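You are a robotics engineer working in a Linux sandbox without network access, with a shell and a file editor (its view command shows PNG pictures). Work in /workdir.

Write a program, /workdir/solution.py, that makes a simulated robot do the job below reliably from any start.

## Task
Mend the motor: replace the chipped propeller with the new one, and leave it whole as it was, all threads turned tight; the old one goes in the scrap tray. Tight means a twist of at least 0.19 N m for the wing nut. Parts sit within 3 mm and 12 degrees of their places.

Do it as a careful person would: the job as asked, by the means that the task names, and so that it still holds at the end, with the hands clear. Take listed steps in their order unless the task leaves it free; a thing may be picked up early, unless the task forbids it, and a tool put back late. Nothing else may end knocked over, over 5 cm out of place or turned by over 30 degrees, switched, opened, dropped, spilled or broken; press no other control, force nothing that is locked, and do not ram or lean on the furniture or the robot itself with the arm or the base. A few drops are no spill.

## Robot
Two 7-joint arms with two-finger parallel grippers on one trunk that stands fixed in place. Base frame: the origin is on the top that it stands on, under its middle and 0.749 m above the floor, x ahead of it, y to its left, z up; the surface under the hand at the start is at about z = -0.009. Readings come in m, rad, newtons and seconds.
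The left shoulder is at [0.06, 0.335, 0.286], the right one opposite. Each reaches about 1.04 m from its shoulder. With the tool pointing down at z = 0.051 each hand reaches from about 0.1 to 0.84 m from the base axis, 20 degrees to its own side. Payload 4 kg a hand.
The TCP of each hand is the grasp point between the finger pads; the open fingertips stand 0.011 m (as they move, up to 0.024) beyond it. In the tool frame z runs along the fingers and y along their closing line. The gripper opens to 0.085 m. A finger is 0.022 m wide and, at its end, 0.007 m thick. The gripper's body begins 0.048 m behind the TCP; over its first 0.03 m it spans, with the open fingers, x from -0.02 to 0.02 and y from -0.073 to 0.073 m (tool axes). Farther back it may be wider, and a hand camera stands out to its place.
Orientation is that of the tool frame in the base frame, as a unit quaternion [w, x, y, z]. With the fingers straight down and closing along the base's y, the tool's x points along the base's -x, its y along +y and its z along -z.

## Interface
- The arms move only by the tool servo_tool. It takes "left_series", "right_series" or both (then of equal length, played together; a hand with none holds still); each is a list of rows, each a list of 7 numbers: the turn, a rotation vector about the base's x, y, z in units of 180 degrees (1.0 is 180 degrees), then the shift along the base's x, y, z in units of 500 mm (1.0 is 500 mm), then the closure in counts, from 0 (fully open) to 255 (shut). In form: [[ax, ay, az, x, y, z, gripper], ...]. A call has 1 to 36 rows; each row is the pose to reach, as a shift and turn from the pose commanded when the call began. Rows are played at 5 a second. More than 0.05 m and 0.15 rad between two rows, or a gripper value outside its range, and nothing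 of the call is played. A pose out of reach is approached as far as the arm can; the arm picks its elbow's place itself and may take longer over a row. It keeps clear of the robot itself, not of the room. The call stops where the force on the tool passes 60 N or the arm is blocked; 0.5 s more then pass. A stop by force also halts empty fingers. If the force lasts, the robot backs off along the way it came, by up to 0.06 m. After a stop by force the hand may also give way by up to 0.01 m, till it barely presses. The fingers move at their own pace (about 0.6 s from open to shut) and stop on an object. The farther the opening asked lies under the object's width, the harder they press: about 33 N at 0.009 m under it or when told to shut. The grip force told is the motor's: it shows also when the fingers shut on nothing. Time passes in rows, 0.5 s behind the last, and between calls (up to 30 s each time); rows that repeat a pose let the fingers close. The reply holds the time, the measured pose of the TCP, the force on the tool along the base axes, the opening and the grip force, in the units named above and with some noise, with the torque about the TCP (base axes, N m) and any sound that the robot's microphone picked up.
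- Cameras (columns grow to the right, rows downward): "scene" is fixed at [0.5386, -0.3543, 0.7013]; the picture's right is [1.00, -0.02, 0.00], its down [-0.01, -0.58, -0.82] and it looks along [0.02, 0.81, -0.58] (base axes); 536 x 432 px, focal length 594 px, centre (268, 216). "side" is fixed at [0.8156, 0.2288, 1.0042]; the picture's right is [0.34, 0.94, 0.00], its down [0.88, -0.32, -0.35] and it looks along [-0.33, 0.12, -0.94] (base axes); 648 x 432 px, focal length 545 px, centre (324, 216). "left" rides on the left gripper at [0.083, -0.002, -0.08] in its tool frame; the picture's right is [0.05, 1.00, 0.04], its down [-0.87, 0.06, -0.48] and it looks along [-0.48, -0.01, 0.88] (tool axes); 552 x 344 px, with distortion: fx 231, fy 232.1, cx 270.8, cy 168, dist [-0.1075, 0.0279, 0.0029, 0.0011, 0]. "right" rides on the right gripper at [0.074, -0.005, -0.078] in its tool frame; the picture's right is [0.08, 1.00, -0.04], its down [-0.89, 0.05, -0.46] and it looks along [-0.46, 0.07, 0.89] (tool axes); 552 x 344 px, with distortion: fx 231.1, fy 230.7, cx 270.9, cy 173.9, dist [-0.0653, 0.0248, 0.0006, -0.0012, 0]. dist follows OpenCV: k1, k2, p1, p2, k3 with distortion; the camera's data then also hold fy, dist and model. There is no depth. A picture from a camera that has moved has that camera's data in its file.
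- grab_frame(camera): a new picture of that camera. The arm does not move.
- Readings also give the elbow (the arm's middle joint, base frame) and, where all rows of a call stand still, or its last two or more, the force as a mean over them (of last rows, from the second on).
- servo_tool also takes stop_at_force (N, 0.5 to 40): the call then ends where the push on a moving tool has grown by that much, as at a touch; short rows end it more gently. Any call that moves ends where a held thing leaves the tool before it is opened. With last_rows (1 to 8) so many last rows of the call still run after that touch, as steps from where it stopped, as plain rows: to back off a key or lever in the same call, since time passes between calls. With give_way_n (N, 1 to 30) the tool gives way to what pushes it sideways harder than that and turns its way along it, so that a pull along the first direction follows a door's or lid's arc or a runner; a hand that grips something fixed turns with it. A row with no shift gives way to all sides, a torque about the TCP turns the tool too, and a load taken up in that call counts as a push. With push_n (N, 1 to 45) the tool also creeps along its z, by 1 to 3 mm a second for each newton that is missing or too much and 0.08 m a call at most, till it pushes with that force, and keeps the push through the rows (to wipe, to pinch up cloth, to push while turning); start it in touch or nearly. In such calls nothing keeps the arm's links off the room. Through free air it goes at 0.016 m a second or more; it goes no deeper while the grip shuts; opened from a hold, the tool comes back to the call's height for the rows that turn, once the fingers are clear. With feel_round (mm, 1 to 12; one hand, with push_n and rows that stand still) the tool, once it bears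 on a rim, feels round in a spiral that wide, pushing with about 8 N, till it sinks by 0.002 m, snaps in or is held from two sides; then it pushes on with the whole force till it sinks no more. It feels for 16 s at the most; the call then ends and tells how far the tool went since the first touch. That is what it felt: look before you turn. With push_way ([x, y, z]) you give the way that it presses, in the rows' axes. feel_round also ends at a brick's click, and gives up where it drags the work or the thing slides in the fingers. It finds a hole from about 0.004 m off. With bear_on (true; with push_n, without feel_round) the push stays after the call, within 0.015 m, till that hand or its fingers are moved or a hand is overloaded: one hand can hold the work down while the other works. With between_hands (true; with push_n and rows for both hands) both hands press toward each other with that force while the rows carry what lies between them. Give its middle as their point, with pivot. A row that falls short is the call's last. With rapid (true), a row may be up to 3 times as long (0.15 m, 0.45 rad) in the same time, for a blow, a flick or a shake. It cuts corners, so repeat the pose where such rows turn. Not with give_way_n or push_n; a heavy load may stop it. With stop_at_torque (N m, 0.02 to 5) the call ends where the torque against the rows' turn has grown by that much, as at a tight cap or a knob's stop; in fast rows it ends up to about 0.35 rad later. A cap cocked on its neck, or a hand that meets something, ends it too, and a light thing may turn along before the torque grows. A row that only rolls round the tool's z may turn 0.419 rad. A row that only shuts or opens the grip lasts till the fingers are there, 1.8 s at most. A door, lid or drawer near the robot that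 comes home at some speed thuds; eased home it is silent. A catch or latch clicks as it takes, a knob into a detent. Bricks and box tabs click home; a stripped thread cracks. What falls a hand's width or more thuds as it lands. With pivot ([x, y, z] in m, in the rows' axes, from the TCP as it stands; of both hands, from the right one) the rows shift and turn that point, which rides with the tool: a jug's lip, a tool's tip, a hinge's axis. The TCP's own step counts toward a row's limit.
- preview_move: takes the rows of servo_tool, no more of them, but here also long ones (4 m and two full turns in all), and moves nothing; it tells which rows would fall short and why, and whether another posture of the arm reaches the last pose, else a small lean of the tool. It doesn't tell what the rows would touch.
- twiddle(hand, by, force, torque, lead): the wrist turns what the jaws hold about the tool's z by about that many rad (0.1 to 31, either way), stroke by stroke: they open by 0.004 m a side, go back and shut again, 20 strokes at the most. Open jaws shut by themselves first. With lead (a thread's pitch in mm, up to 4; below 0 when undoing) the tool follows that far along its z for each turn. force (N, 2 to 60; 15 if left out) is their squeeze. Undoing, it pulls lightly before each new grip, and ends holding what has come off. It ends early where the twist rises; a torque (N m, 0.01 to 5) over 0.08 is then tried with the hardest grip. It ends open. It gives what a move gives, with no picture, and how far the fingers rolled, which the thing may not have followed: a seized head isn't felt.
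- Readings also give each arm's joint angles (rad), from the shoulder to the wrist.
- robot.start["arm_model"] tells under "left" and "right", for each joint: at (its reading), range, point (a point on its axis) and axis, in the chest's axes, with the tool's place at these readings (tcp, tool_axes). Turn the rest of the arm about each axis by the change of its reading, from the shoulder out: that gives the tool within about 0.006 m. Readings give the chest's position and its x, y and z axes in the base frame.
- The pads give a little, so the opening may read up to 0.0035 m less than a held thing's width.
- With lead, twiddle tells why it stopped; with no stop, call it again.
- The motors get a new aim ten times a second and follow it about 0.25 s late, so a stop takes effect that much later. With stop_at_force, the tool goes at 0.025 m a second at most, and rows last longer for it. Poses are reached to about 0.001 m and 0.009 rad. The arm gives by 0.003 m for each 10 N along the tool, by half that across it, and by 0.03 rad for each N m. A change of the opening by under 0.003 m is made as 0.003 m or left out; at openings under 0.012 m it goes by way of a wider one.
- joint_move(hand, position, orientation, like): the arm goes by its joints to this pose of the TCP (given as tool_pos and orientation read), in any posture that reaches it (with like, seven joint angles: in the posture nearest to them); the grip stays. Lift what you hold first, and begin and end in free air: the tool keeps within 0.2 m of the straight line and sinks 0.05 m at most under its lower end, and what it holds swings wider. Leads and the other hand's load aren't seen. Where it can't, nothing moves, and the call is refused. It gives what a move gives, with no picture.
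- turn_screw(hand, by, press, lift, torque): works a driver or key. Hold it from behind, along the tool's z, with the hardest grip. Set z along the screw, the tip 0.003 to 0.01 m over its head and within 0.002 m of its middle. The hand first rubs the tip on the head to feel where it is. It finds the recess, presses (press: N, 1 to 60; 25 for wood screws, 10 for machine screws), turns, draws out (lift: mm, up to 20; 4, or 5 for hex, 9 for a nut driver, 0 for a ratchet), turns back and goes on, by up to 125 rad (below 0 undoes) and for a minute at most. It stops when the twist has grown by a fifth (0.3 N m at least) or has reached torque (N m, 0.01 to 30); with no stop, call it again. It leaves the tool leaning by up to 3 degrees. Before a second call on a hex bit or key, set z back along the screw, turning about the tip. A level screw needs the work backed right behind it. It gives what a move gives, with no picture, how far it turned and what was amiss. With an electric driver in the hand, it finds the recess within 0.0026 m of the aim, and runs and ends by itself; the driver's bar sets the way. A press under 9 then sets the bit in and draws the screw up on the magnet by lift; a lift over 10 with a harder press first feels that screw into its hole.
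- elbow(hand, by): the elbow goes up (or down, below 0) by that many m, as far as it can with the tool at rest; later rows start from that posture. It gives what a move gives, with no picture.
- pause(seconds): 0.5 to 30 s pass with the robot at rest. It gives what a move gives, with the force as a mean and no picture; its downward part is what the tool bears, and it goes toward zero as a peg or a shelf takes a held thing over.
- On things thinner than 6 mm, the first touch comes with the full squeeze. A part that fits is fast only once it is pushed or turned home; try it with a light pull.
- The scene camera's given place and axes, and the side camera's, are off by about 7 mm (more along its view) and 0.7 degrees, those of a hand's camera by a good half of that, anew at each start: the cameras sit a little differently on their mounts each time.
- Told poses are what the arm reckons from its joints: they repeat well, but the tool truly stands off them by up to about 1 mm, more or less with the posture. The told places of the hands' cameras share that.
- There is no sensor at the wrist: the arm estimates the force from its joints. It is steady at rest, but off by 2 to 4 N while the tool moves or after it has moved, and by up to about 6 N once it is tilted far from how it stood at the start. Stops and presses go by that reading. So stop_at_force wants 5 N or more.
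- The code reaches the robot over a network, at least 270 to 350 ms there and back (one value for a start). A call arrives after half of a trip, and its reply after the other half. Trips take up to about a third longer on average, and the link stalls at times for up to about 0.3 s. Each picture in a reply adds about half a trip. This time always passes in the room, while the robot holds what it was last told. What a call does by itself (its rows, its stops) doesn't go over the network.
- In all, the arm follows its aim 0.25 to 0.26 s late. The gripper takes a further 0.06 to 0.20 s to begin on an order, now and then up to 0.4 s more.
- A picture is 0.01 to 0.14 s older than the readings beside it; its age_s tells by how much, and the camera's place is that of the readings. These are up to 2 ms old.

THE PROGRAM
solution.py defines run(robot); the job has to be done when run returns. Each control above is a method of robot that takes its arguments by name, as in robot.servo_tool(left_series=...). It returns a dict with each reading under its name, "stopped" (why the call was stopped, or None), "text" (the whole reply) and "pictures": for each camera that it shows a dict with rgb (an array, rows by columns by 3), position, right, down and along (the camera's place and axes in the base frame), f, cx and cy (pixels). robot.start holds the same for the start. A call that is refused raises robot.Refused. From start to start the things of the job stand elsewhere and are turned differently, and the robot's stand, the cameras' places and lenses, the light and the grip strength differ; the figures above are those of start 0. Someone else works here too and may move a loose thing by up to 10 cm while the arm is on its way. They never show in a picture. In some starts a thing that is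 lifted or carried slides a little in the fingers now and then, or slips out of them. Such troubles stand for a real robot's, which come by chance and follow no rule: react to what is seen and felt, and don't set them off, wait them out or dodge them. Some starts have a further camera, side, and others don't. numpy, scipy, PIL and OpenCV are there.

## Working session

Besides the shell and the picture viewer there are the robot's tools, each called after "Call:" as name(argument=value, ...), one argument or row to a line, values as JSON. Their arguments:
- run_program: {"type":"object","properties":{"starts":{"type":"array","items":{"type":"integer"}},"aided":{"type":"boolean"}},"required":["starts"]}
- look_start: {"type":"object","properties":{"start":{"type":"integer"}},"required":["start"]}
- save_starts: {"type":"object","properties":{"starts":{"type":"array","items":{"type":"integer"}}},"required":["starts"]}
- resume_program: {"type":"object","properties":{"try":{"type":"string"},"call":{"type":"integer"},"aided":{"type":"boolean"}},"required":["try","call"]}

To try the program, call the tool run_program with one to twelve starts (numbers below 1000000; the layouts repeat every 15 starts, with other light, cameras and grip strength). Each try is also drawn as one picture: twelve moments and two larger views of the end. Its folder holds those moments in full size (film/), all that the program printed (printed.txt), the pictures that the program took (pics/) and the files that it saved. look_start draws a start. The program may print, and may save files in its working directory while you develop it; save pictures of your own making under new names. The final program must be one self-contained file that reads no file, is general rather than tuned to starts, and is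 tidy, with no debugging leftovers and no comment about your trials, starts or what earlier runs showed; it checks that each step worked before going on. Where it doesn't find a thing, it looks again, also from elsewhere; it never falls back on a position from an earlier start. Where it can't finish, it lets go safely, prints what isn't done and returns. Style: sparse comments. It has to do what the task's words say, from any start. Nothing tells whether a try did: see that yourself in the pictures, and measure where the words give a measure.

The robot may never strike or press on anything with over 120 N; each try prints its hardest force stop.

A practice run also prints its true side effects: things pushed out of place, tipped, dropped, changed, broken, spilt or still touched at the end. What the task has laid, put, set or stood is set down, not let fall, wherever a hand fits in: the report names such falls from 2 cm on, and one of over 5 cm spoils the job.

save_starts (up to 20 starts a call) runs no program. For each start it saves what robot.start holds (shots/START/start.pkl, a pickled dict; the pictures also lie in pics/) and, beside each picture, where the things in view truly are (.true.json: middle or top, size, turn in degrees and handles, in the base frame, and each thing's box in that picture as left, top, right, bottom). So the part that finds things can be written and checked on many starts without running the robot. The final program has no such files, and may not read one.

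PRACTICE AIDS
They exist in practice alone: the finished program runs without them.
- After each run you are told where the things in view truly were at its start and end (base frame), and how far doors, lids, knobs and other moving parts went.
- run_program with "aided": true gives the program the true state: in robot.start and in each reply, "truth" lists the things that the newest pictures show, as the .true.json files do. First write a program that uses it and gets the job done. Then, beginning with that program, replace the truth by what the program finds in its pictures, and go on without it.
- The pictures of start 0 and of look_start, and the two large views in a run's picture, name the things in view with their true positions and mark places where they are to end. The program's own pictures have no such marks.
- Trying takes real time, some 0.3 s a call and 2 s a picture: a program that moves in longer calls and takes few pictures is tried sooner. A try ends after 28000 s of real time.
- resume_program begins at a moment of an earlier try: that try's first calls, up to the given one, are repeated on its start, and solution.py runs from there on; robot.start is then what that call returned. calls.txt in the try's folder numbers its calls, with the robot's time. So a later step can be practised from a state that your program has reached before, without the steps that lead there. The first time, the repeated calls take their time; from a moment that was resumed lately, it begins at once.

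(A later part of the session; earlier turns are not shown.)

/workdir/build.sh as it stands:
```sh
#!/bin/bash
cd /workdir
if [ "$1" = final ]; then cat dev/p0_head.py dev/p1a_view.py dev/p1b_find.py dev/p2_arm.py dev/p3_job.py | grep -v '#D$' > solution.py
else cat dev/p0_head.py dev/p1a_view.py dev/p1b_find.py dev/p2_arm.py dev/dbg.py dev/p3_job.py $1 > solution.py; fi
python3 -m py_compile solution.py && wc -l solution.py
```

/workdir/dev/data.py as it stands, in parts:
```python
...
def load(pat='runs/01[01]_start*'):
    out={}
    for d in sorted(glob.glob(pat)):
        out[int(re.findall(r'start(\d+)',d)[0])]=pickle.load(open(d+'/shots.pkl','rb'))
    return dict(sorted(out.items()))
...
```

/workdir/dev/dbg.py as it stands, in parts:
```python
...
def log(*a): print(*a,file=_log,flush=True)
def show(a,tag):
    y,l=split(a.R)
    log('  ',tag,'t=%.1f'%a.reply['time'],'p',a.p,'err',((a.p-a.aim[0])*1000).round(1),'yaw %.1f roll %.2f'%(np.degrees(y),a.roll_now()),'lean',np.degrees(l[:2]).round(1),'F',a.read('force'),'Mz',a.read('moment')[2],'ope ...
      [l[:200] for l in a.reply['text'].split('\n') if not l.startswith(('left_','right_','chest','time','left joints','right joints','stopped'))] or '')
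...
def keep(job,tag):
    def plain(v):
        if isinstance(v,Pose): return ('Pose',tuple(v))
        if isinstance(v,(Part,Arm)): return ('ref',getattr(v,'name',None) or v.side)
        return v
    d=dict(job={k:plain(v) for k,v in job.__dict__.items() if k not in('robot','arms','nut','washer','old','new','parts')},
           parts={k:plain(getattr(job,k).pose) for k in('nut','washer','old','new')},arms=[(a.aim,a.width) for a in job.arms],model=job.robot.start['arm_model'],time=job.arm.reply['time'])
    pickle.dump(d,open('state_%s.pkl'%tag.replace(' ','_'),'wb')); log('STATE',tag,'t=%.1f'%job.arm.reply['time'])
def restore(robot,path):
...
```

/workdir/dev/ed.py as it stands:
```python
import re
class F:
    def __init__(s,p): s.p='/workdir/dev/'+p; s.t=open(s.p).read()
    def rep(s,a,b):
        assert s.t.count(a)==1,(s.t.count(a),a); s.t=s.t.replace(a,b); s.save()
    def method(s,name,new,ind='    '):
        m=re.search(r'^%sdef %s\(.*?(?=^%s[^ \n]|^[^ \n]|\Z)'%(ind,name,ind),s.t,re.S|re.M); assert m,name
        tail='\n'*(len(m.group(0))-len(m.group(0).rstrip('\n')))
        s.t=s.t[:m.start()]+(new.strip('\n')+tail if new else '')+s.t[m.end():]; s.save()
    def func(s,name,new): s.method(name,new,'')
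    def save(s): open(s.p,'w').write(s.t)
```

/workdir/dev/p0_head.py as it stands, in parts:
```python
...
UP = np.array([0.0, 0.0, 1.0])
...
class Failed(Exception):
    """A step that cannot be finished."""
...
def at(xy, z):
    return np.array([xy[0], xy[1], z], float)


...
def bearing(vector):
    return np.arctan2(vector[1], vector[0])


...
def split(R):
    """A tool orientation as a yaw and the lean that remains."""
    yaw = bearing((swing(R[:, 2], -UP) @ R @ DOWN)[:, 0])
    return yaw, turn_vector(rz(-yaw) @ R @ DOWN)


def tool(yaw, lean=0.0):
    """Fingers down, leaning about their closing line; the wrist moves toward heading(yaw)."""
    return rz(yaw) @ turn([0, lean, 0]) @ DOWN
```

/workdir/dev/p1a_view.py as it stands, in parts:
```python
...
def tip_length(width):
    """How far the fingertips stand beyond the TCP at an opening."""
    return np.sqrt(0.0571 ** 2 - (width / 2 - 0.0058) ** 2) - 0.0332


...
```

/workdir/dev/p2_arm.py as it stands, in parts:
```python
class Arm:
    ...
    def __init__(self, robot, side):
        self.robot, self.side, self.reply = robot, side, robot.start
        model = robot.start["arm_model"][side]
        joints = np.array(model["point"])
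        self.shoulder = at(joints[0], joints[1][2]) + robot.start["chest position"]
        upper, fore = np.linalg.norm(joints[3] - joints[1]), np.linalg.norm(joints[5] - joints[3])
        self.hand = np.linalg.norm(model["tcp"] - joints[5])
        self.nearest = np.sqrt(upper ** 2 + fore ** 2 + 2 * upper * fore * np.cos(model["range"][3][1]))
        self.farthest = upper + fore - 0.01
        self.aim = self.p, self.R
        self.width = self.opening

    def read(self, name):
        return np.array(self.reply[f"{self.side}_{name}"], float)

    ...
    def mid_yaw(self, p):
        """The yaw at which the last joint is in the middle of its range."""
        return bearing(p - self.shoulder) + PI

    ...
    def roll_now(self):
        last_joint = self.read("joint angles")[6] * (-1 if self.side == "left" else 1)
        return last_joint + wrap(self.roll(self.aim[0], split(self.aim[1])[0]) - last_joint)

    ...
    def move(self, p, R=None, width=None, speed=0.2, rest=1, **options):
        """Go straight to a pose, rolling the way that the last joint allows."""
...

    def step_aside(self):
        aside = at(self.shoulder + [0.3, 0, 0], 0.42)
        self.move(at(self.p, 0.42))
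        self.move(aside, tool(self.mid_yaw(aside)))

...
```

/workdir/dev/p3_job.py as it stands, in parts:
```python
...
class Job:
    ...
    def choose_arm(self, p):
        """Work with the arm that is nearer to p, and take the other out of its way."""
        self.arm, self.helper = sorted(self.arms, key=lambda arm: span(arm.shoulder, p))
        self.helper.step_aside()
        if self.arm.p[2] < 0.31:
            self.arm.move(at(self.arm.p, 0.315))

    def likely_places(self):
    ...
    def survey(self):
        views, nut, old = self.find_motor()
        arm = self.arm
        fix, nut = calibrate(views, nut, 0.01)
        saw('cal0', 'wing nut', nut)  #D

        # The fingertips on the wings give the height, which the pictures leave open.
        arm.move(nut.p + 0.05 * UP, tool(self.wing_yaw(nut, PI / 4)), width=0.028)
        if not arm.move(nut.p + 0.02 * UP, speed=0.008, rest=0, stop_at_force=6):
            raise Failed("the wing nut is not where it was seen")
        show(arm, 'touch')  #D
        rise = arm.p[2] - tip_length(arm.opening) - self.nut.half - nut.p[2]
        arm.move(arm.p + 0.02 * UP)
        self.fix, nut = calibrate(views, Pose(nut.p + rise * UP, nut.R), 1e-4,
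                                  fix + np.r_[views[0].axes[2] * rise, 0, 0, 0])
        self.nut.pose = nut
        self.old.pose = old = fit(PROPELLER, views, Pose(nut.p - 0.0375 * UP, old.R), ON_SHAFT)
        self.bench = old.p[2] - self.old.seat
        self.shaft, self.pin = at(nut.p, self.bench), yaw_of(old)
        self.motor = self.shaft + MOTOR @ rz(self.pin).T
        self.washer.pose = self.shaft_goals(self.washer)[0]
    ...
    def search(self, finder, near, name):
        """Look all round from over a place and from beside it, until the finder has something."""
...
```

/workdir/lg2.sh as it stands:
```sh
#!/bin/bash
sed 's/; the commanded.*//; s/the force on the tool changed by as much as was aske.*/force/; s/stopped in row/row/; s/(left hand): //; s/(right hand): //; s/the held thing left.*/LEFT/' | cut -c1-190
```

```bash
cd /workdir; python3 - <<'E'
import pickle,glob,numpy as np
for s in sorted(int(d.split('/')[1]) for d in glob.glob('shots/*')):
    if s<15 or s%15==6:
        d=pickle.load(open(f'shots/{s}/start.pkl','rb'))
        print(s,'L',np.round(d['left_tool_pos'],2),np.round(d['left_joint angles'],2),'R',np.round(d['right_tool_pos'],2),np.round(d['right_joint angles'],2))
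d=pickle.load(open(f'shots/111/start.pkl','rb'))
for k,v in d['arm_model']['right'].items(): print(k,np.round(v,3).tolist())
E
for r in 016_start6 017_start21; do head -12 runs/$r/log.txt | ./lg2.sh; done
```

```text
0 L [0.37 0.51 0.35] [-0.04  0.1   0.56  1.62 -0.06  1.43 -2.54] R [0.38 0.03 0.3 ] [ 0.86  0.42  0.01  1.33 -0.    1.39  2.29]
1 L [0.39 0.59 0.35] [-0.44  0.26  0.3   1.44 -0.07  1.46 -2.41] R [0.38 0.02 0.28] [ 0.81  0.41 -0.04  1.43  0.01  1.31  2.3 ]
2 L [0.35 0.52 0.36] [-0.15  0.08  0.47  1.61 -0.04  1.46 -2.52] R [0.37 0.07 0.36] [ 0.89  0.48 -0.05  1.06  0.02  1.61  2.21]
3 L [0.42 0.44 0.36] [ 0.74  0.38  1.5   1.57 -0.38  1.55 -2.38] R [0.37 0.06 0.35] [ 0.87  0.46 -0.05  1.12  0.02  1.56  2.22]
4 L [0.43 0.62 0.33] [-0.41  0.38  0.4   1.32 -0.15  1.47 -2.34] R [0.38 0.   0.35] [ 0.81  0.35  0.01  1.3  -0.    1.49  2.34]
5 L [0.36 0.52 0.34] [-0.15  0.1   0.46  1.66 -0.04  1.39 -2.53] R [0.38 0.02 0.35] [ 0.84  0.37  0.02  1.25 -0.01  1.51  2.32]
6 L [ 0.46 -0.04  0.41] [ 0.76  0.62  0.02  0.67 -0.01  1.86  2.4 ] R [ 0.06 -0.68  0.33] [-1.49  0.09  0.09  1.69 -0.01  1.36 -1.56]
7 L [0.38 0.52 0.33] [-0.02  0.16  0.64  1.64 -0.1   1.37 -2.47] R [0.37 0.04 0.28] [ 0.9   0.44  0.04  1.35 -0.02  1.34  2.29]
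8 L [0.36 0.51 0.39] [-0.1   0.09  0.49  1.51 -0.04  1.55 -2.55] R [0.37 0.04 0.33] [ 0.91  0.42  0.08  1.24 -0.03  1.48  2.3 ]
9 L [0.41 0.48 0.34] [ 0.32  0.2   0.89  1.59 -0.15  1.43 -2.56] R [0.38 0.   0.28] [ 0.79  0.38 -0.04  1.45  0.01  1.31  2.32]
10 L [0.42 0.47 0.34] [ 0.22  0.19  0.73  1.59 -0.13  1.41 -2.62] R [0.37 0.04 0.33] [ 0.93  0.42  0.1   1.23 -0.04  1.49  2.31]
11 L [ 0.46 -0.04  0.39] [ 0.73  0.59 -0.04  0.78  0.02  1.77  2.39] R [ 0.43 -0.54  0.37] [ 0.01  0.3   0.74  1.35 -0.2   1.56 -2.43]
12 L [0.39 0.49 0.36] [-0.06  0.13  0.46  1.56 -0.06  1.46 -2.62] R [0.37 0.02 0.28] [ 0.82  0.42 -0.03  1.41  0.01  1.32  2.29]
13 L [0.41 0.52 0.35] [-0.04  0.21  0.6   1.5  -0.12  1.47 -2.5 ] R [0.37 0.03 0.28] [ 0.88  0.43  0.04  1.4  -0.02  1.32  2.3 ]
14 L [0.39 0.53 0.39] [-0.07  0.18  0.62  1.43 -0.1   1.56 -2.47] R [0.38 0.02 0.32] [ 0.83  0.39  0.01  1.32 -0.    1.43  2.31]
21 L [ 0.54 -0.02  0.31] [ 0.62  0.74 -0.    0.76  0.    1.64  2.52] R [ 0.06 -0.68  0.38] [-1.36  0.08  0.22  1.55 -0.02  1.52 -1.55]
36 L [ 0.54 -0.05  0.32] [ 0.65  0.81 -0.06  0.59  0.04  1.74  2.46] R [ 0.06 -0.68  0.33] [-1.48  0.09  0.1   1.69 -0.01  1.36 -1.56]
51 L [ 0.54 -0.01  0.34] [ 0.54  0.74 -0.21  0.66  0.14  1.75  2.47] R [ 0.06 -0.68  0.41] [-1.42  0.07  0.17  1.44 -0.01  1.63 -1.56]
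66 L [ 0.54 -0.08  0.29] [ 0.68  0.86 -0.1   0.59  0.08  1.69  2.4 ] R [ 0.06 -0.68  0.37] [-1.51  0.08  0.07  1.57 -0.    1.5  -1.57]
81 L [ 0.46 -0.02  0.4 ] [ 0.71  0.57 -0.03  0.78  0.02  1.79  2.41] R [ 0.06 -0.68  0.39] [-1.53  0.08  0.04  1.5  -0.    1.56 -1.57]
111 L [ 0.46 -0.01  0.4 ] [ 0.62  0.54 -0.18  0.85  0.09  1.76  2.39] R [ 0.37 -0.4   0.32] [-2.29 -0.71 -1.17  1.76 -0.65  1.68 -2.  ]
126 L [ 0.46 -0.02  0.38] [ 0.7   0.54 -0.01  0.91  0.01  1.7   2.43] R [ 0.21 -0.78  0.31] [-1.01  0.41  0.4   1.35 -0.16  1.41 -1.74]
141 L [ 0.54 -0.02  0.34] [ 0.62  0.76 -0.05  0.63  0.03  1.75  2.5 ] R [ 0.06 -0.68  0.34] [-1.54  0.09  0.04  1.67 -0.    1.38 -1.57]
at [-2.291, -0.712, -1.171, 1.758, -0.652, 1.679, -1.995]
range [[-3.054, 3.054], [-2.199, 2.199], [-3.054, 3.054], [0.035, 2.531], [-3.054, 3.054], [-2.042, 2.042], [-3.054, 3.054]]
point [[0.06, -0.33, -0.128], [0.056, -0.326, 0.0], [0.142, -0.219, 0.159], [0.237, -0.114, 0.315], [0.327, -0.301, 0.334], [0.371, -0.397, 0.345], [0.371, -0.397, 0.178]]
axis [[0.0, 0.0, 1.0], [0.752, -0.66, 0.0], [-0.431, -0.491, -0.757], [0.752, 0.267, -0.602], [-0.409, 0.906, -0.109], [0.911, 0.412, 0.001], [-0.001, 0.0, 1.0]]
cal0 wing nut #7 [ 0.2079 -0.6011  0.1306] yaw 60.7 tilt 0.0 score 0.68 ERR [-1.1 -0.1  4.6] yaw -0.3 tilt 0
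   touch t=44.4 p [ 0.2077 -0.6009  0.1596] err [0. 0. 0.] yaw 150.7 roll 0.56 lean [ 0.1 -0.2] F [-0.4 -0.7  0.4] Mz 0.28 open 0.0279 row 16 force
cal wing nut #7 [ 0.2079 -0.6011  0.1258] yaw 60.7 tilt 0.0 score 0.68 ERR [-1.1 -0.1 -0.2] yaw -0.3 tilt 0
cal chipped propeller #7 [ 0.2078 -0.6011  0.0864] yaw 91.4 tilt 0.0 score 0.50 ERR [-1.2 -0.1  0.4] yaw -0.6 tilt 0
bench -0.0006308479219260532 fix [-0.0003 -0.0056  0.0045 -0.0072 -0.0027 -0.0006] slant [0. 0. 0.]
part_in new propeller #7 [ 0.243  -0.3224  0.0164] yaw 113.3 tilt 0.0 score 0.46 ERR [-1.  -0.4  0.4] yaw 0.3 tilt 0
cal scrap tray #7 [ 0.212  -0.8096  0.0104] yaw 83.4 tilt 0.0 score 0.62 ERR [-2.   0.4  0.4] yaw -0.6 tilt 0
cal new propeller #7 [ 0.243  -0.3224  0.0164] yaw 113.3 tilt 0.0 score 0.46 ERR [-1.  -0.4  0.4] yaw 0.3 tilt 0
STATE undo_nut_wing nut t=46.0
== take wing nut
   go t=49.6 p [ 0.2085 -0.6009  0.1806] err [ 0.6  0.2 -0.8] yaw 150.7 roll 0.56 lean [ 0.1 -0.2] F [ 0.2 -0.5 -0.3] Mz 0.0 open 0.0619  
   go t=52.2 p [ 0.2082 -0.6006  0.1425] err [ 0.3  0.5 -0.3] yaw 150.7 roll 0.56 lean [0.1 0.3] F [ 1.7 -0.9 -0.4] Mz 0.16 open 0.0619  
cal0 wing nut #7 [ 0.209  -0.6012  0.121 ] yaw 61.0 tilt 0.0 score 0.72 ERR [-0.  -0.2 -5. ] yaw -0.0 tilt 0
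   touch t=44.9 p [ 0.2089 -0.6011  0.1601] err [-0.1  0.1  0. ] yaw 150.9 roll 0.56 lean [ 0.3 -0.1] F [ 0.4 -0.7  1.1] Mz 0.04 open 0.0278 row 10 force
cal wing nut #7 [ 0.209  -0.6012  0.1263] yaw 61.0 tilt 0.0 score 0.72 ERR [-0.  -0.2  0.3] yaw 0.0 tilt 0
cal chipped propeller #7 [ 0.209  -0.6013  0.0867] yaw 91.5 tilt 0.0 score 0.46 ERR [ 0.  -0.3  0.7] yaw -0.5 tilt 0
bench -0.00025300717341961154 fix [-0.0004  0.0038 -0.0024 -0.0002 -0.0022  0.0009] slant [0. 0. 0.]
part_in new propeller #7 [ 0.4105 -0.4598  0.0167] yaw 87.0 tilt 0.0 score 0.17 ERR [ 166.5 -137.8    0.7] yaw -26.0 tilt 0
part_in new propeller #10 [ 0.3735 -0.6245  0.0167] yaw 101.6 tilt 0.0 score 0.14 ERR [ 129.5 -302.5    0.7] yaw -11.4 tilt 0
part_in new propeller #13 [ 0.4082 -0.4997  0.0167] yaw 88.3 tilt 0.0 score 0.16 ERR [ 164.2 -177.7    0.7] yaw -24.7 tilt 0
part_in new propeller #16 [ 0.4274 -0.4994  0.0167] yaw 104.6 tilt 0.0 score 0.21 ERR [ 183.4 -177.4    0.7] yaw -8.4 tilt 0
part_in new propeller #19 [ 0.2445 -0.3226  0.0167] yaw 113.4 tilt 0.0 score 0.62 ERR [ 0.5 -0.6  0.7] yaw 0.4 tilt 0
cal scrap tray #19 [ 0.2187 -0.8102  0.0107] yaw 83.5 tilt 0.0 score 0.55 ERR [ 4.7 -0.2  8.7] yaw -0.5 tilt None
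cal new propeller #19 [ 0.2445 -0.3226  0.0167] yaw 113.4 tilt 0.0 score 0.62 ERR [ 0.5 -0.6  0.7] yaw 0.4 tilt 0Traceback (most recent call last):
  File "<stdin>", line 7, in <module>
    return _wrapfunc(a, 'round', decimals=decimals, out=out)
    return _wrapit(obj, method, *args, **kwds)
    result = getattr(arr, method)(*args, **kwds)
numpy._core._exceptions._UFuncOutputCastingError: Cannot cast ufunc 'multiply' output from dtype('float64') to dtype('bool') with casting rule 'same_kind'
```

Call:
save_starts(
  starts=[156,171,186,201,216,231,246,261,276,291,116,131,146,161,176,191,206,221,236,251],
)

```text
shots/156: start.pkl, pics/000_scene.true.json, pics/000_right.true.json, pics/000_left.true.json, pics/000_side.true.json
shots/171: start.pkl, pics/000_scene.true.json, pics/000_right.true.json, pics/000_left.true.json, pics/000_side.true.json
shots/186: start.pkl, pics/000_scene.true.json, pics/000_right.true.json, pics/000_left.true.json, pics/000_side.true.json
shots/201: start.pkl, pics/000_scene.true.json, pics/000_right.true.json, pics/000_left.true.json, pics/000_side.true.json
shots/216: start.pkl, pics/000_scene.true.json, pics/000_right.true.json, pics/000_left.true.json, pics/000_side.true.json
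shots/231: start.pkl, pics/000_scene.true.json, pics/000_right.true.json, pics/000_left.true.json, pics/000_side.true.json
shots/246: start.pkl, pics/000_scene.true.json, pics/000_right.true.json, pics/000_left.true.json, pics/000_side.true.json
shots/261: start.pkl, pics/000_scene.true.json, pics/000_right.true.json, pics/000_left.true.json, pics/000_side.true.json
shots/276: start.pkl, pics/000_scene.true.json, pics/000_right.true.json, pics/000_left.true.json, pics/000_side.true.json
shots/291: start.pkl, pics/000_scene.true.json, pics/000_right.true.json, pics/000_left.true.json, pics/000_side.true.json
shots/116: start.pkl, pics/000_scene.true.json, pics/000_right.true.json, pics/000_left.true.json, pics/000_side.true.json
shots/131: start.pkl, pics/000_scene.true.json, pics/000_right.true.json, pics/000_left.true.json, pics/000_side.true.json
shots/146: start.pkl, pics/000_scene.true.json, pics/000_right.true.json, pics/000_left.true.json, pics/000_side.true.json
shots/161: start.pkl, pics/000_scene.true.json, pics/000_right.true.json, pics/000_left.true.json, pics/000_side.true.json
shots/176: start.pkl, pics/000_scene.true.json, pics/000_right.true.json, pics/000_left.true.json, pics/000_side.true.json
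shots/191: start.pkl, pics/000_scene.true.json, pics/000_right.true.json, pics/000_left.true.json, pics/000_side.true.json
shots/206: start.pkl, pics/000_scene.true.json, pics/000_right.true.json, pics/000_left.true.json, pics/000_side.true.json
shots/221: start.pkl, pics/000_scene.true.json, pics/000_right.true.json, pics/000_left.true.json, pics/000_side.true.json
shots/236: start.pkl, pics/000_scene.true.json, pics/000_right.true.json, pics/000_left.true.json, pics/000_side.true.json
shots/251: start.pkl, pics/000_scene.true.json, pics/000_right.true.json, pics/000_left.true.json, pics/000_side.true.json
```

Call:
save_starts(
  starts=[112,113,114,115,117,118,119,120,121,122,123,124,125,127,128,129,130,132,133,134],
)

```text
shots/112: start.pkl, pics/000_scene.true.json, pics/000_right.true.json, pics/000_left.true.json, pics/000_side.true.json
shots/113: start.pkl, pics/000_scene.true.json, pics/000_right.true.json, pics/000_left.true.json, pics/000_side.true.json
shots/114: start.pkl, pics/000_scene.true.json, pics/000_right.true.json, pics/000_left.true.json, pics/000_side.true.json
shots/115: start.pkl, pics/000_scene.true.json, pics/000_right.true.json, pics/000_left.true.json, pics/000_side.true.json
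shots/117: start.pkl, pics/000_scene.true.json, pics/000_right.true.json, pics/000_left.true.json, pics/000_side.true.json
shots/118: start.pkl, pics/000_scene.true.json, pics/000_right.true.json, pics/000_left.true.json, pics/000_side.true.json
shots/119: start.pkl, pics/000_scene.true.json, pics/000_right.true.json, pics/000_left.true.json, pics/000_side.true.json
shots/120: start.pkl, pics/000_scene.true.json, pics/000_right.true.json, pics/000_left.true.json, pics/000_side.true.json
shots/121: start.pkl, pics/000_scene.true.json, pics/000_right.true.json, pics/000_left.true.json, pics/000_side.true.json
shots/122: start.pkl, pics/000_scene.true.json, pics/000_right.true.json, pics/000_left.true.json, pics/000_side.true.json
shots/123: start.pkl, pics/000_scene.true.json, pics/000_right.true.json, pics/000_left.true.json, pics/000_side.true.json
shots/124: start.pkl, pics/000_scene.true.json, pics/000_right.true.json, pics/000_left.true.json, pics/000_side.true.json
shots/125: start.pkl, pics/000_scene.true.json, pics/000_right.true.json, pics/000_left.true.json, pics/000_side.true.json
shots/127: start.pkl, pics/000_scene.true.json, pics/000_right.true.json, pics/000_left.true.json, pics/000_side.true.json
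shots/128: start.pkl, pics/000_scene.true.json, pics/000_right.true.json, pics/000_left.true.json, pics/000_side.true.json
shots/129: start.pkl, pics/000_scene.true.json, pics/000_right.true.json, pics/000_left.true.json, pics/000_side.true.json
shots/130: start.pkl, pics/000_scene.true.json, pics/000_right.true.json, pics/000_left.true.json, pics/000_side.true.json
shots/132: start.pkl, pics/000_scene.true.json, pics/000_right.true.json, pics/000_left.true.json, pics/000_side.true.json
shots/133: start.pkl, pics/000_scene.true.json, pics/000_right.true.json, pics/000_left.true.json, pics/000_side.true.json
shots/134: start.pkl, pics/000_scene.true.json, pics/000_right.true.json, pics/000_left.true.json, pics/000_side.true.json
```

```bash
cd /workdir; python3 - <<'E'
import pickle,glob,numpy as np
np.set_printoptions(suppress=True,linewidth=200)
rows=[]
for s in sorted((int(d.split('/')[1]) for d in glob.glob('shots/*')),key=lambda s:(s%15,s)):
    d=pickle.load(open(f'shots/{s}/start.pkl','rb'))
    w,h=('right','left') if s%15 in(6,11) else ('left','right')
    q=np.array(d[w+'_joint angles']); qh=np.array(d[h+'_joint angles'])
    if abs(q[2])>1.2 or q[1]<0 or abs(qh[2])>0.5 or qh[1]<0 or s<15:
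        print(s,s%15,w,np.round(d[w+'_tool_pos'],2),q.round(2),qh.round(1)[:3],'cam',np.round(d['pictures']['scene']['position'],2), np.round(d['pictures']['side']['position'],2) if 'side' in d['pictures'] else '')
E
```

```text
0 0 left [0.37 0.51 0.35] [-0.04  0.1   0.56  1.62 -0.06  1.43 -2.54] [0.9 0.4 0. ] cam [ 0.54 -0.35  0.7 ] [0.82 0.23 1.  ]
1 1 left [0.39 0.59 0.35] [-0.44  0.26  0.3   1.44 -0.07  1.46 -2.41] [ 0.8  0.4 -0. ] cam [ 0.55 -0.68  0.87] [0.56 0.17 1.02]
2 2 left [0.35 0.52 0.36] [-0.15  0.08  0.47  1.61 -0.04  1.46 -2.52] [ 0.9  0.5 -0. ] cam [-0.32 -0.25  0.85] [0.85 0.47 1.33]
3 3 left [0.42 0.44 0.36] [ 0.74  0.38  1.5   1.57 -0.38  1.55 -2.38] [ 0.9  0.5 -0. ] cam [0.3  0.8  0.89] [0.8  0.23 0.97]
4 4 left [0.43 0.62 0.33] [-0.41  0.38  0.4   1.32 -0.15  1.47 -2.34] [0.8 0.3 0. ] cam [ 0.53 -0.69  0.98] [0.84 0.34 1.05]
5 5 left [0.36 0.52 0.34] [-0.15  0.1   0.46  1.66 -0.04  1.39 -2.53] [0.8 0.4 0. ] cam [ 0.04 -0.26  0.64] [0.53 0.11 1.04]
6 6 right [ 0.06 -0.68  0.33] [-1.49  0.09  0.09  1.69 -0.01  1.36 -1.56] [0.8 0.6 0. ] cam [0.63 0.07 0.91] [-0.01  0.4   0.57]
111 6 right [ 0.37 -0.4   0.32] [-2.29 -0.71 -1.17  1.76 -0.65  1.68 -2.  ] [ 0.6  0.5 -0.2] cam [-0.38  0.4   1.6 ] [-0.11 -0.22  1.11]
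7 7 left [0.38 0.52 0.33] [-0.02  0.16  0.64  1.64 -0.1   1.37 -2.47] [0.9 0.4 0. ] cam [-0.19 -0.22  1.07] [0.64 0.13 1.08]
8 8 left [0.36 0.51 0.39] [-0.1   0.09  0.49  1.51 -0.04  1.55 -2.55] [0.9 0.4 0.1] cam [-0.12 -0.17  1.1 ] [0.59 0.23 1.03]
9 9 left [0.41 0.48 0.34] [ 0.32  0.2   0.89  1.59 -0.15  1.43 -2.56] [ 0.8  0.4 -0. ] cam [0.91 0.23 0.87] [0.52 0.01 1.34]
10 10 left [0.42 0.47 0.34] [ 0.22  0.19  0.73  1.59 -0.13  1.41 -2.62] [0.9 0.4 0.1] cam [ 0.46 -0.36  1.16] [0.68 0.32 1.03]
11 11 right [ 0.43 -0.54  0.37] [ 0.01  0.3   0.74  1.35 -0.2   1.56 -2.43] [ 0.7  0.6 -0. ] cam [-0.17  0.18  0.81] [ 0.53 -0.25  1.03]
41 11 right [ 0.32 -0.33  0.41] [ 1.45 -0.38  0.95  1.65  0.31  1.71  2.65] [0.7 0.5 0.1] cam [-0.07  0.12  0.92] [ 0.4  -0.63  1.03]
191 11 right [ 0.32 -0.33  0.42] [ 1.45 -0.39  0.94  1.65  0.31  1.72  2.65] [ 0.7  0.6 -0. ] cam [-0.09  0.26  0.78] [ 0.15 -0.19  1.09]
221 11 right [ 0.32 -0.49  0.41] [-0.54 -0.02  0.02  1.56  0.    1.6  -2.58] [ 0.7  0.5 -0. ] cam [-0.1   0.08  0.93] [ 0.57 -0.4   1.4 ]
251 11 right [ 0.32 -0.33  0.41] [ 1.73 -0.57  0.93  1.69  0.46  1.79  2.37] [ 0.6  0.5 -0.2] cam [-0.19  0.06  0.9 ] [ 0.04 -0.4   1.45]
12 12 left [0.39 0.49 0.36] [-0.06  0.13  0.46  1.56 -0.06  1.46 -2.62] [ 0.8  0.4 -0. ] cam [-0.13 -0.11  0.62] [0.65 0.19 1.  ]
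13 13 left [0.41 0.52 0.35] [-0.04  0.21  0.6   1.5  -0.12  1.47 -2.5 ] [0.9 0.4 0. ] cam [ 0.52 -0.21  0.85] [0.75 0.31 1.01]
14 14 left [0.39 0.53 0.39] [-0.07  0.18  0.62  1.43 -0.1   1.56 -2.47] [0.8 0.4 0. ] cam [-0.09  0.09  0.77] [0.7  0.23 1.03]
29 14 left [0.32 0.44 0.39] [-1.77 -0.17 -1.12  1.65 -0.15  1.56 -2.48] [0.9 0.4 0. ] cam [ 0.05 -0.19  0.65] [0.62 0.36 1.05]
```

```bash
cd /workdir; python3 - <<'E'
import glob,re,pickle,numpy as np
v={}
for f in glob.glob('runs/0[12]*/log.txt'):
    m=re.search(r'^cal0.*ERR \[([^\]]*)\]',open(f).read(),re.M)
    if m: v[f.split('start')[1]]=[float(x) for x in m.group(1).split()]
a=np.array(list(v.values())); print(len(a),a.std(0),np.sort(a[:,2]))
d=pickle.load(open('shots/0/start.pkl','rb'))
for s in('left','right'): print(np.round(d['arm_model'][s]['axis'],2).tolist(), d['arm_model'][s].keys())
E
```

```text
47 [0.521741   0.47690909 3.36805621] [-5.7 -5.2 -5.2 -5.  -4.9 -4.1 -3.9 -3.8 -3.5 -2.7 -2.5 -2.5 -2.3 -2.2
 -1.9 -1.4 -1.4 -1.3 -1.3 -0.9 -0.8 -0.7 -0.6 -0.6 -0.6 -0.4 -0.1  0.1
  0.7  1.7  2.1  2.2  2.5  2.6  2.6  2.6  2.8  2.9  3.1  3.2  3.5  3.8
  4.5  4.6  5.5  7.   8.5]
[[0.0, 0.0, -1.0], [-0.04, 1.0, 0.0], [0.1, 0.0, 0.99], [-0.56, 0.83, 0.05], [0.82, 0.56, -0.14], [-0.56, 0.83, -0.0], [0.0, -0.0, -1.0]] dict_keys(['at', 'range', 'point', 'axis', 'slides', 'tcp', 'tool_axes'])
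[[0.0, 0.0, 1.0], [-0.76, 0.65, 0.0], [-0.27, -0.31, -0.91], [-0.75, 0.66, -0.01], [-0.65, -0.74, 0.18], [-0.75, 0.66, -0.0], [-0.0, -0.0, 1.0]] dict_keys(['at', 'range', 'point', 'axis', 'slides', 'tcp', 'tool_axes'])
```

```bash
cd /workdir/dev; cat > _e.py <<'E'
from ed import F
f=F('p2_arm.py')
f.rep('''        self.farthest = upper + fore - 0.01
''','''        self.farthest = upper + fore - 0.01
        self.sense = np.sign(model["axis"][0][2])
''')
f.rep('''[6] * (-1 if self.side == "left" else 1)''','''[6] * self.sense''')
f.method('step_aside','''
    def hang_over(self, place):
        """Go high over a place by the joints, so that the elbow ends straight up."""
        p, roll = at(place, 0.42), np.clip(self.roll_now(), -2.1, 2.1)
        R = tool(self.mid_yaw(p) + roll)
        like = np.array([self.sense * bearing(p - self.shoulder), 0.2, 0, 1.4, 0, 1.5, self.sense * roll])
        self.move(at(self.p, max(self.p[2], p[2])))
        with suppress(self.robot.Refused):
            self.reply = self.robot.joint_move(hand=self.side, position=p.tolist(), like=like.tolist(),
                                               orientation=np.roll(Rotation.from_matrix(R).as_quat(), 1).tolist())
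            self.aim = (self.p, self.R) if self.reply["stopped"] else (p, R)
            show(self, 'JOINTS %s' % self.read('joint angles'))  #D
        self.move(p, R)

    def step_aside(self):
        self.hang_over(self.shoulder + [0.3, 0, 0])
''')
f=F('p3_job.py')
f.rep('''        if self.arm.p[2] < 0.31:
            self.arm.move(at(self.arm.p, 0.315))
''','''        self.arm.hang_over(p)
''')
f.rep('''        if not arm.move(nut.p + 0.02 * UP, speed=0.008, rest=0, stop_at_force=6):
            raise Failed("the wing nut is not where it was seen")
        show(arm, 'touch')  #D
        rise = arm.p[2] - tip_length(arm.opening) - self.nut.half - nut.p[2]
''','''        arm.move(nut.p + 0.016 * UP, speed=0.008, rest=0, stop_at_force=6)
        show(arm, 'touch %s' % arm.read('joint angles'))  #D
        rise = arm.p[2] - tip_length(arm.opening) - self.nut.half - nut.p[2]
        if not arm.reply["stopped"] or rise > 0.02:
            raise Failed("the wing nut is not where it was seen")
''')
f=F('dbg.py')
f.rep("""log('STATE',tag,'t=%.1f'%job.arm.reply['time'])""","""log('STATE',tag,'t=%.1f'%job.arm.reply['time'],job.arm.read('joint angles'))""")
E
python3 _e.py; cd ..; ./build.sh
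```

```text
1324 solution.py
```

Call:
run_program(
  starts=[111,191,251,29,221,126,112,113,114],
  aided=true,
)

```text
start 111: the program ran to its end; ended at 563 s after 271 calls; force stops 0; side effects: none; picture: runs/027_start111/film.png
truly, at the start (base frame, m): new propeller middle [0.244, -0.323, 0.016], turned 113.0 degrees; zinc anode washer middle [0.209, -0.601, 0.108], turned -88.0 degrees; wing nut middle [0.209, -0.601, 0.126], turned -119.0 degrees; chipped propeller middle [0.209, -0.601, 0.086], turned -88.0 degrees; scrap tray top [0.214, -0.81, 0.002], turned -96.0 degrees; leaflet middle [0.487, -0.519, 0.132], turned -95.0 degrees; yellow plug middle [0.396, -0.124, 0.007], turned -134.0 degrees
truly, at the end (base frame, m): new propeller middle [0.209, -0.601, 0.086], turned 91.0 degrees; zinc anode washer middle [0.209, -0.601, 0.108], turned -61.0 degrees; wing nut middle [0.209, -0.601, 0.123], turned -15.0 degrees; chipped propeller middle [0.219, -0.811, 0.02], turned -7.0 degrees; scrap tray top [0.214, -0.81, 0.002], turned -96.0 degrees; scrap tray middle [0.214, -0.81, 0.01], turned -96.0 degrees; leaflet middle [0.487, -0.519, 0.132], turned -95.0 degrees
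The washer is not where it should be; looking for it.
The propeller is replaced and the wing nut is tight.

start 191: the program ran to its end; ended at 565 s after 263 calls; force stops 0; side effects: none; picture: runs/027_start191/film.png
truly, at the start (base frame, m): new propeller middle [0.158, -0.123, 0.015], turned 176.0 degrees; zinc anode washer middle [0.23, -0.372, 0.107], turned -84.0 degrees; wing nut middle [0.23, -0.372, 0.122], turned -84.0 degrees; chipped propeller middle [0.23, -0.372, 0.085], turned -84.0 degrees; scrap tray top [0.275, -0.565, 0.002], turned -93.0 degrees; leaflet middle [0.516, -0.246, 0.131], turned -80.0 degrees; yellow plug middle [0.367, 0.099, 0.006], turned -104.0 degrees
truly, at the end (base frame, m): new propeller middle [0.23, -0.372, 0.085], turned 96.0 degrees; zinc anode washer middle [0.23, -0.373, 0.107], turned -106.0 degrees; wing nut middle [0.23, -0.372, 0.122], turned 32.0 degrees; chipped propeller middle [0.275, -0.563, 0.019], turned -3.0 degrees; scrap tray top [0.275, -0.565, 0.002], turned -93.0 degrees; scrap tray middle [0.275, -0.565, 0.009], turned -93.0 degrees
The propeller is replaced and the wing nut is tight.

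start 251: the program ran to its end; ended at 568 s after 277 calls; force stops 0; side effects: none; picture: runs/027_start251/film.png
truly, at the start (base frame, m): new propeller middle [0.158, -0.123, 0.015], turned 176.0 degrees; zinc anode washer middle [0.23, -0.372, 0.107], turned -84.0 degrees; wing nut middle [0.23, -0.372, 0.122], turned -84.0 degrees; chipped propeller middle [0.23, -0.372, 0.085], turned -84.0 degrees; scrap tray top [0.275, -0.565, 0.002], turned -93.0 degrees; leaflet middle [0.516, -0.246, 0.131], turned -80.0 degrees; yellow plug middle [0.367, 0.099, 0.006], turned -104.0 degrees
truly, at the end (base frame, m): new propeller middle [0.23, -0.372, 0.085], turned 96.0 degrees; zinc anode washer middle [0.231, -0.372, 0.107], turned -95.0 degrees; wing nut middle [0.23, -0.372, 0.122], turned 31.0 degrees; chipped propeller middle [0.279, -0.564, 0.019], turned -3.0 degrees; scrap tray top [0.275, -0.565, 0.002], turned -93.0 degrees; scrap tray middle [0.275, -0.565, 0.009], turned -93.0 degrees; leaflet middle [0.516, -0.246, 0.131], turned -80.0 degrees
The propeller is replaced and the wing nut is tight.

start 29: the program ran to its end; ended at 581 s after 282 calls; force stops 0; side effects: none; picture: runs/027_start29/film.png
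truly, at the start (base frame, m): new propeller middle [0.305, 0.239, 0.01], turned 150.0 degrees; zinc anode washer middle [0.524, 0.398, 0.101], turned 44.0 degrees; wing nut middle [0.524, 0.398, 0.117], turned 44.0 degrees; chipped propeller middle [0.524, 0.398, 0.08], turned 44.0 degrees; scrap tray top [0.664, 0.549, -0.004], turned 52.0 degrees; leaflet middle [0.288, 0.587, 0.125], turned 35.0 degrees
truly, at the end (base frame, m): new propeller middle [0.524, 0.398, 0.08], turned -135.0 degrees; zinc anode washer middle [0.524, 0.399, 0.101], turned 30.0 degrees; wing nut middle [0.524, 0.398, 0.117], turned -140.0 degrees; chipped propeller middle [0.663, 0.548, 0.014], turned -38.0 degrees; scrap tray top [0.664, 0.549, -0.004], turned 52.0 degrees; scrap tray middle [0.664, 0.549, 0.004], turned 52.0 degrees; leaflet middle [0.288, 0.587, 0.125], turned 35.0 degrees
The washer is not where it should be; looking for it.
The propeller is replaced and the wing nut is tight.

start 221: the program ran to its end; ended at 667 s after 287 calls; force stops 0; side effects: none; picture: runs/027_start221/film.png
truly, at the start (base frame, m): new propeller middle [0.158, -0.123, 0.015], turned 176.0 degrees; zinc anode washer middle [0.23, -0.372, 0.107], turned -84.0 degrees; wing nut middle [0.23, -0.372, 0.122], turned -84.0 degrees; chipped propeller middle [0.23, -0.372, 0.085], turned -84.0 degrees; scrap tray top [0.275, -0.565, 0.002], turned -93.0 degrees; leaflet middle [0.516, -0.246, 0.131], turned -80.0 degrees; yellow plug middle [0.367, 0.099, 0.006], turned -104.0 degrees; scrap tray middle [0.275, -0.565, 0.009], turned -93.0 degrees
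truly, at the end (base frame, m): new propeller middle [0.23, -0.373, 0.085], turned 96.0 degrees; zinc anode washer middle [0.23, -0.373, 0.107], turned -89.0 degrees; wing nut middle [0.23, -0.372, 0.122], turned 32.0 degrees; chipped propeller middle [0.274, -0.564, 0.019], turned -3.0 degrees; scrap tray top [0.275, -0.565, 0.002], turned -93.0 degrees; scrap tray middle [0.275, -0.565, 0.009], turned -93.0 degrees
The propeller is replaced and the wing nut is tight.

start 126: the program ran to its end; ended at 535 s after 262 calls; force stops 0; side effects: none; picture: runs/027_start126/film.png
truly, at the start (base frame, m): new propeller middle [0.244, -0.323, 0.016], turned 113.0 degrees; zinc anode washer middle [0.209, -0.601, 0.108], turned -88.0 degrees; wing nut middle [0.209, -0.601, 0.126], turned -119.0 degrees; chipped propeller middle [0.209, -0.601, 0.086], turned -88.0 degrees; scrap tray top [0.214, -0.81, 0.002], turned -96.0 degrees; scrap tray middle [0.214, -0.81, 0.01], turned -96.0 degrees; yellow plug middle [0.396, -0.124, 0.007], turned -134.0 degrees; leaflet middle [0.487, -0.519, 0.132], turned -95.0 degrees
truly, at the end (base frame, m): new propeller middle [0.209, -0.601, 0.086], turned 92.0 degrees; zinc anode washer middle [0.209, -0.601, 0.108], turned -88.0 degrees; wing nut middle [0.209, -0.601, 0.123], turned -12.0 degrees; chipped propeller middle [0.218, -0.81, 0.02], turned -6.0 degrees; scrap tray top [0.214, -0.81, 0.002], turned -96.0 degrees; scrap tray middle [0.214, -0.81, 0.01], turned -96.0 degrees; leaflet middle [0.487, -0.519, 0.132], turned -95.0 degrees
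The propeller is replaced and the wing nut is tight.

start 112: the program ran to its end; ended at 584 s after 274 calls; force stops 0; side effects: none; picture: runs/027_start112/film.png
truly, at the start (base frame, m): new propeller middle [0.492, 0.188, 0.012], turned -152.0 degrees; zinc anode washer middle [0.468, 0.384, 0.104], turned 47.0 degrees; wing nut middle [0.468, 0.384, 0.119], turned 47.0 degrees; chipped propeller middle [0.468, 0.384, 0.082], turned 47.0 degrees; scrap tray top [0.585, 0.554, -0.001], turned 60.0 degrees; leaflet middle [0.315, 0.633, 0.128], turned 57.0 degrees; scrap tray middle [0.585, 0.554, 0.006], turned 60.0 degrees
truly, at the end (base frame, m): new propeller middle [0.468, 0.384, 0.082], turned -133.0 degrees; zinc anode washer middle [0.467, 0.384, 0.104], turned 31.0 degrees; wing nut middle [0.468, 0.384, 0.119], turned -126.0 degrees; chipped propeller middle [0.585, 0.553, 0.016], turned -30.0 degrees; scrap tray top [0.585, 0.554, -0.001], turned 60.0 degrees; scrap tray middle [0.585, 0.554, 0.006], turned 60.0 degrees; leaflet middle [0.315, 0.633, 0.128], turned 57.0 degrees
The propeller is replaced and the wing nut is tight.

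start 113: the program ran to its end; ended at 555 s after 282 calls; force stops 0; side effects: none; picture: runs/027_start113/film.png
truly, at the start (base frame, m): new propeller middle [0.339, 0.211, 0.009], turned 15.0 degrees; zinc anode washer middle [0.499, 0.415, 0.1], turned 48.0 degrees; wing nut middle [0.499, 0.415, 0.118], turned -72.0 degrees; chipped propeller middle [0.499, 0.415, 0.079], turned 48.0 degrees; scrap tray top [0.607, 0.558, -0.005], turned 53.0 degrees; leaflet middle [0.21, 0.585, 0.124], turned 54.0 degrees; scrap tray middle [0.607, 0.558, 0.003], turned 53.0 degrees; yellow plug middle [0.096, 0.184, -0.001], turned -5.0 degrees
truly, at the end (base frame, m): new propeller middle [0.498, 0.415, 0.079], turned 48.0 degrees; zinc anode washer middle [0.499, 0.415, 0.1], turned 88.0 degrees; wing nut middle [0.499, 0.415, 0.115], turned -138.0 degrees; chipped propeller middle [0.606, 0.557, 0.013], turned -37.0 degrees; scrap tray top [0.607, 0.558, -0.005], turned 53.0 degrees; scrap tray middle [0.607, 0.558, 0.003], turned 53.0 degrees
The propeller is replaced and the wing nut is tight.

start 114: the program ran to its end; ended at 540 s after 257 calls; force stops 0; side effects: none; picture: runs/027_start114/film.png
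truly, at the start (base frame, m): new propeller middle [0.247, 0.198, 0.012], turned 92.0 degrees; zinc anode washer middle [0.437, 0.33, 0.104], turned 47.0 degrees; wing nut middle [0.437, 0.33, 0.121], turned 86.0 degrees; chipped propeller middle [0.437, 0.33, 0.082], turned 47.0 degrees; scrap tray top [0.554, 0.49, -0.001], turned 31.0 degrees; leaflet middle [0.228, 0.601, 0.128], turned 30.0 degrees; scrap tray middle [0.554, 0.49, 0.006], turned 31.0 degrees
truly, at the end (base frame, m): new propeller middle [0.437, 0.33, 0.082], turned -133.0 degrees; zinc anode washer middle [0.437, 0.33, 0.104], turned 57.0 degrees; wing nut middle [0.437, 0.33, 0.119], turned -133.0 degrees; chipped propeller middle [0.552, 0.492, 0.016], turned -59.0 degrees; scrap tray top [0.554, 0.49, -0.001], turned 31.0 degrees; scrap tray middle [0.554, 0.49, 0.006], turned 31.0 degrees; leaflet middle [0.228, 0.601, 0.128], turned 30.0 degrees
The propeller is replaced and the wing nut is tight.
```

```bash
cd /workdir; cat > ev.sh <<'E'
#!/bin/bash
# short event summary of runs
for d in runs/$1_*; do echo "## $d"; grep -hE "twist|DROPPED|FEEL|TIPPED|out of reach" $d/log.txt | awk '/twist/{t=t" "$2; next} /out of reach/{o++; next} {print substr($0,1,110)} END{n=split(t,a," "); printf "   twists"; for(i=n-3;i<=n;i++) printf " %s",a[i]; print "  oor",o+0}' ; echo "   worked $(grep -c WORKED $d/log.txt) mounted: $(grep -h '^mounted' $d/log.txt | sed 's/.*score \([0-9.]*\).*/\1/' | tr '\n' ' ') seat: $(grep -h '^over seat' $d/log.txt | cut -d' ' -f3,4 | tr '\n' ',') minagain $(grep -h '^again' $d/log.txt | sed 's/.*score \([0-9.]*\).*/\1/' | sort | head -2 | tr '\n' ' ') minnut $(grep -h '^nut' $d/log.txt | sed 's/.*score \([0-9.]*\).*/\1/' | sort | head -1) minregard $(grep -h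 '^regard' $d/log.txt | sed 's/.*score \([0-9.]*\).*/\1/' | sort | head -1)"; done
E
chmod +x ev.sh; ./ev.sh 027; ./ev.sh 023; grep -hE "JOINTS|touch|STATE" runs/027_start{111,221}/log.txt | cut -c1-150
```

```text
## runs/027_start111
   DROPPED t=198.8 p [ 0.2084 -0.6012  0.1544] err [0. 0. 0.] yaw 121.1 roll 0.04 lean [0.1 0.1] F [ 2.3 -0.3 
   twists -0.05 0.33 0.32 0.45  oor 0
   worked 0 mounted: 0.44 0.61  seat: 0.5 0.4,0.4 0.1, minagain 0.56 0.59  minnut 0.76 minregard 0.58
## runs/027_start112
   twists -0.04 0.01 0.09 0.44  oor 0
   worked 0 mounted: 0.61 0.65  seat: -0.6 -0.2,-0.2 1.8, minagain 0.08 0.58  minnut 0.78 minregard 0.65
## runs/027_start113
   twists 0.29 0.29 0.15 0.8  oor 0
   worked 2 mounted: 0.55 0.66 0.55  seat: 0.6 0.6,6.0 5.0,-0.4 -0.6, minagain 0.60 0.60  minnut 0.75 minregard 0.58
## runs/027_start114
   twists 0.05 0.08 0.33 0.78  oor 0
   worked 0 mounted: 0.68 0.62  seat: 0.0 -0.0,-0.1 -0.7, minagain 0.62 0.63  minnut 0.78 minregard 0.60
## runs/027_start126
   twists -0.01 -0.11 0.21 0.39  oor 0
   worked 1 mounted: 0.72 0.67  seat: -0.0 0.0,-0.0 -0.3, minagain 0.01 0.62  minnut 0.84 minregard 0.67
## runs/027_start191
   shift [0.4 0.3 0.1] turn [-0.6 -1.9 -6.4] TIPPED
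   twists 0.05 0.0 0.35 0.5  oor 0
   worked 0 mounted: 0.60 0.68  seat: -0.0 0.1,-0.1 0.1, minagain 0.63 0.66  minnut 0.80 minregard 0.59
## runs/027_start221
   twists 0.04 -0.03 -0.07 0.58  oor 0
   worked 2 mounted: 0.65 0.68  seat: 0.0 0.3,-0.1 0.1, minagain 0.47 0.67  minnut 0.80 minregard 0.64
## runs/027_start251
   twists 0.24 0.25 0.26 0.44  oor 0
   worked 0 mounted: 0.60 0.68  seat: 0.3 0.7,-0.2 -0.4, minagain 0.58 0.62  minnut 0.74 minregard 0.60
## runs/027_start29
   DROPPED t=336.1 p [0.614  0.2575 0.109 ] err [0. 0. 0.] yaw 170.0 roll -0.04 lean [0.2 0.2] F [ 1.  -2.  -0
   twists 0.05 0.09 0.3 0.77  oor 0
   worked 2 mounted: 0.67 0.58  seat: -0.2 -0.4,1.1 -0.2, minagain 0.61 0.63  minnut 0.78 minregard 0.63
## runs/023_start100
   twists 0.21 0.27 0.31 0.62  oor 0
   worked 1 mounted: 0.67 0.62  seat: 0.4 0.1,0.3 0.0, minagain 0.63 0.68  minnut 0.74 minregard 0.63
## runs/023_start101
   twists 0.08 0.0 -0.12 0.74  oor 0
   worked 2 mounted: 0.61 0.60  seat: 0.2 0.1,-0.3 0.5, minagain 0.57 0.61  minnut 0.74 minregard 0.53
## runs/023_start102
   twists 0.0 0.07 0.02 0.4  oor 0
   worked 1 mounted: 0.69 0.59  seat: -0.3 -0.7,-0.0 0.6, minagain 0.60 0.65  minnut 0.72 minregard 0.61
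## runs/023_start103
   twists -0.08 0.32 0.27 0.57  oor 0
   worked 0 mounted: 0.62 0.57  seat: -0.3 0.4,0.0 -0.5, minagain 0.56 0.61  minnut 0.74 minregard 0.47
## runs/023_start104
   twists 0.0 0.07 0.25 0.73  oor 0
   worked 0 mounted: 0.56 0.56  seat: 0.7 0.7,0.2 -0.1, minagain 0.48 0.54  minnut 0.68 minregard 0.54
## runs/023_start105
   twists 0.12 0.03 0.01 0.81  oor 0
   worked 0 mounted: 0.46 0.59  seat: 0.7 0.5,0.6 0.2, minagain 0.39 0.58  minnut 0.74 minregard 0.62
## runs/023_start106
   twists -0.05 0.29 0.27 0.53  oor 0
   worked 0 mounted: 0.64 0.55  seat: 0.3 0.2,-0.1 -0.9, minagain 0.66 0.66  minnut 0.76 minregard 0.62
## runs/023_start107
   twists 0.05 0.23 0.3 0.39  oor 0
   worked 0 mounted: 0.61 0.65  seat: -0.3 0.3,0.3 -2.4, minagain 0.62 0.64  minnut 0.81 minregard 0.60
## runs/023_start108
   twists 0.0 -0.12 0.15 0.59  oor 0
   worked 0 mounted: 0.72 0.69  seat: -0.2 0.5,0.3 0.3, minagain 0.66 0.69  minnut 0.79 minregard 0.68
## runs/023_start109
   twists 0.03 0.27 0.28 0.66  oor 0
   worked 0 mounted: 0.72 0.63  seat: 0.0 -0.4,0.3 -0.1, minagain 0.65 0.70  minnut 0.82 minregard 0.67
## runs/023_start110
   twists 0.03 0.06 0.08 0.43  oor 0
   worked 1 mounted: 0.60 0.65  seat: -0.0 0.1,0.9 0.1, minagain 0.66 0.68  minnut 0.70 minregard 0.61
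## runs/023_start111
   twists      oor 4
   worked 0 mounted:  seat:  minagain  minnut 0.48 minregard 
   JOINTS [ 0.087 -0.035  0.087  1.532  0.003  1.646  2.094] t=4.5 p [0.3593 0.3299 0.4202] err [-0.7 -0.1  0.2] yaw 59.9 roll -2.10 lean [0. 0.] F [1
   JOINTS [-1.066 -0.028 -0.019  1.525  0.     1.646 -2.096] t=12.4 p [ 0.2118 -0.5902  0.42  ] err [ 0.2 -0.1  0. ] yaw -0.1 roll -2.10 lean [0.1 0. 
   touch [-0.846  0.22   0.271  2.164 -0.082  0.77   0.654] t=52.6 p [ 0.208  -0.6011  0.1599] err [ 0.  -0.1  0. ] yaw 150.5 roll 0.56 lean [ 0.  -0.
STATE park_wing nut t=54.2 [-0.838  0.18   0.276  2.131 -0.063  0.841  0.635]
STATE park_washer t=187.4 [-0.785  0.176 -0.354  2.135  0.079  0.841 -0.663]
STATE drop198 t=198.8 [-1.22   0.237 -0.176  2.162  0.065  0.744 -0.026]
STATE scrap_chipped propeller t=250.6 [-1.62   0.115  0.     2.197 -0.002  0.826  0.178]
STATE mount_new propeller t=281.1 [-1.522  0.616 -0.438  1.482  0.278  1.101  1.173]
STATE mount_washer t=314.9 [-1.237  0.401 -0.157  1.855  0.005  1.197 -0.206]
STATE screw_on_wing nut t=350.9 [-1.243  0.183 -0.197  2.114  0.049  0.848  0.134]
   JOINTS [ 0.157 -0.04   0.152  1.538  0.005  1.639  2.094] t=4.9 p [0.3598 0.3297 0.4198] err [-0.3 -0.3 -0.2] yaw 59.8 roll -2.10 lean [-0.2 -0.1] 
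   JOINTS [-0.4   -0.326 -0.073  1.752 -0.026  1.712 -2.032] t=10.9 p [ 0.2311 -0.3756  0.4199] err [-0.3  0.1 -0.1] yaw 44.9 roll -2.10 lean [-0.2 -0
   touch [ 0.358 -0.096  0.567  2.52   0.084  0.705  0.246] t=52.2 p [ 0.2301 -0.3728  0.1563] err [ 0.2 -0.2  0. ] yaw -174.3 roll 0.35 lean [ 0.1 -0
STATE park_wing nut t=94.4 [ 1.21  -0.637  0.689  2.093  0.384  1.566  1.223]
STATE park_washer t=296.9 [ 0.274  0.131 -0.106  2.183  0.024  0.833  0.113]
STATE scrap_chipped propeller t=326.7 [ 0.417  0.304 -0.328  1.976  0.176  0.984  0.335]
STATE mount_new propeller t=364.7 [-0.442  0.312  0.246  1.981  0.154  1.028  0.798]
STATE mount_washer t=411.7 [-0.215  0.03   0.346  2.349 -0.201  0.988 -0.522]
STATE screw_on_wing nut t=445.5 [-0.122 -0.044  0.147  2.379 -0.007  0.915 -0.113]
```

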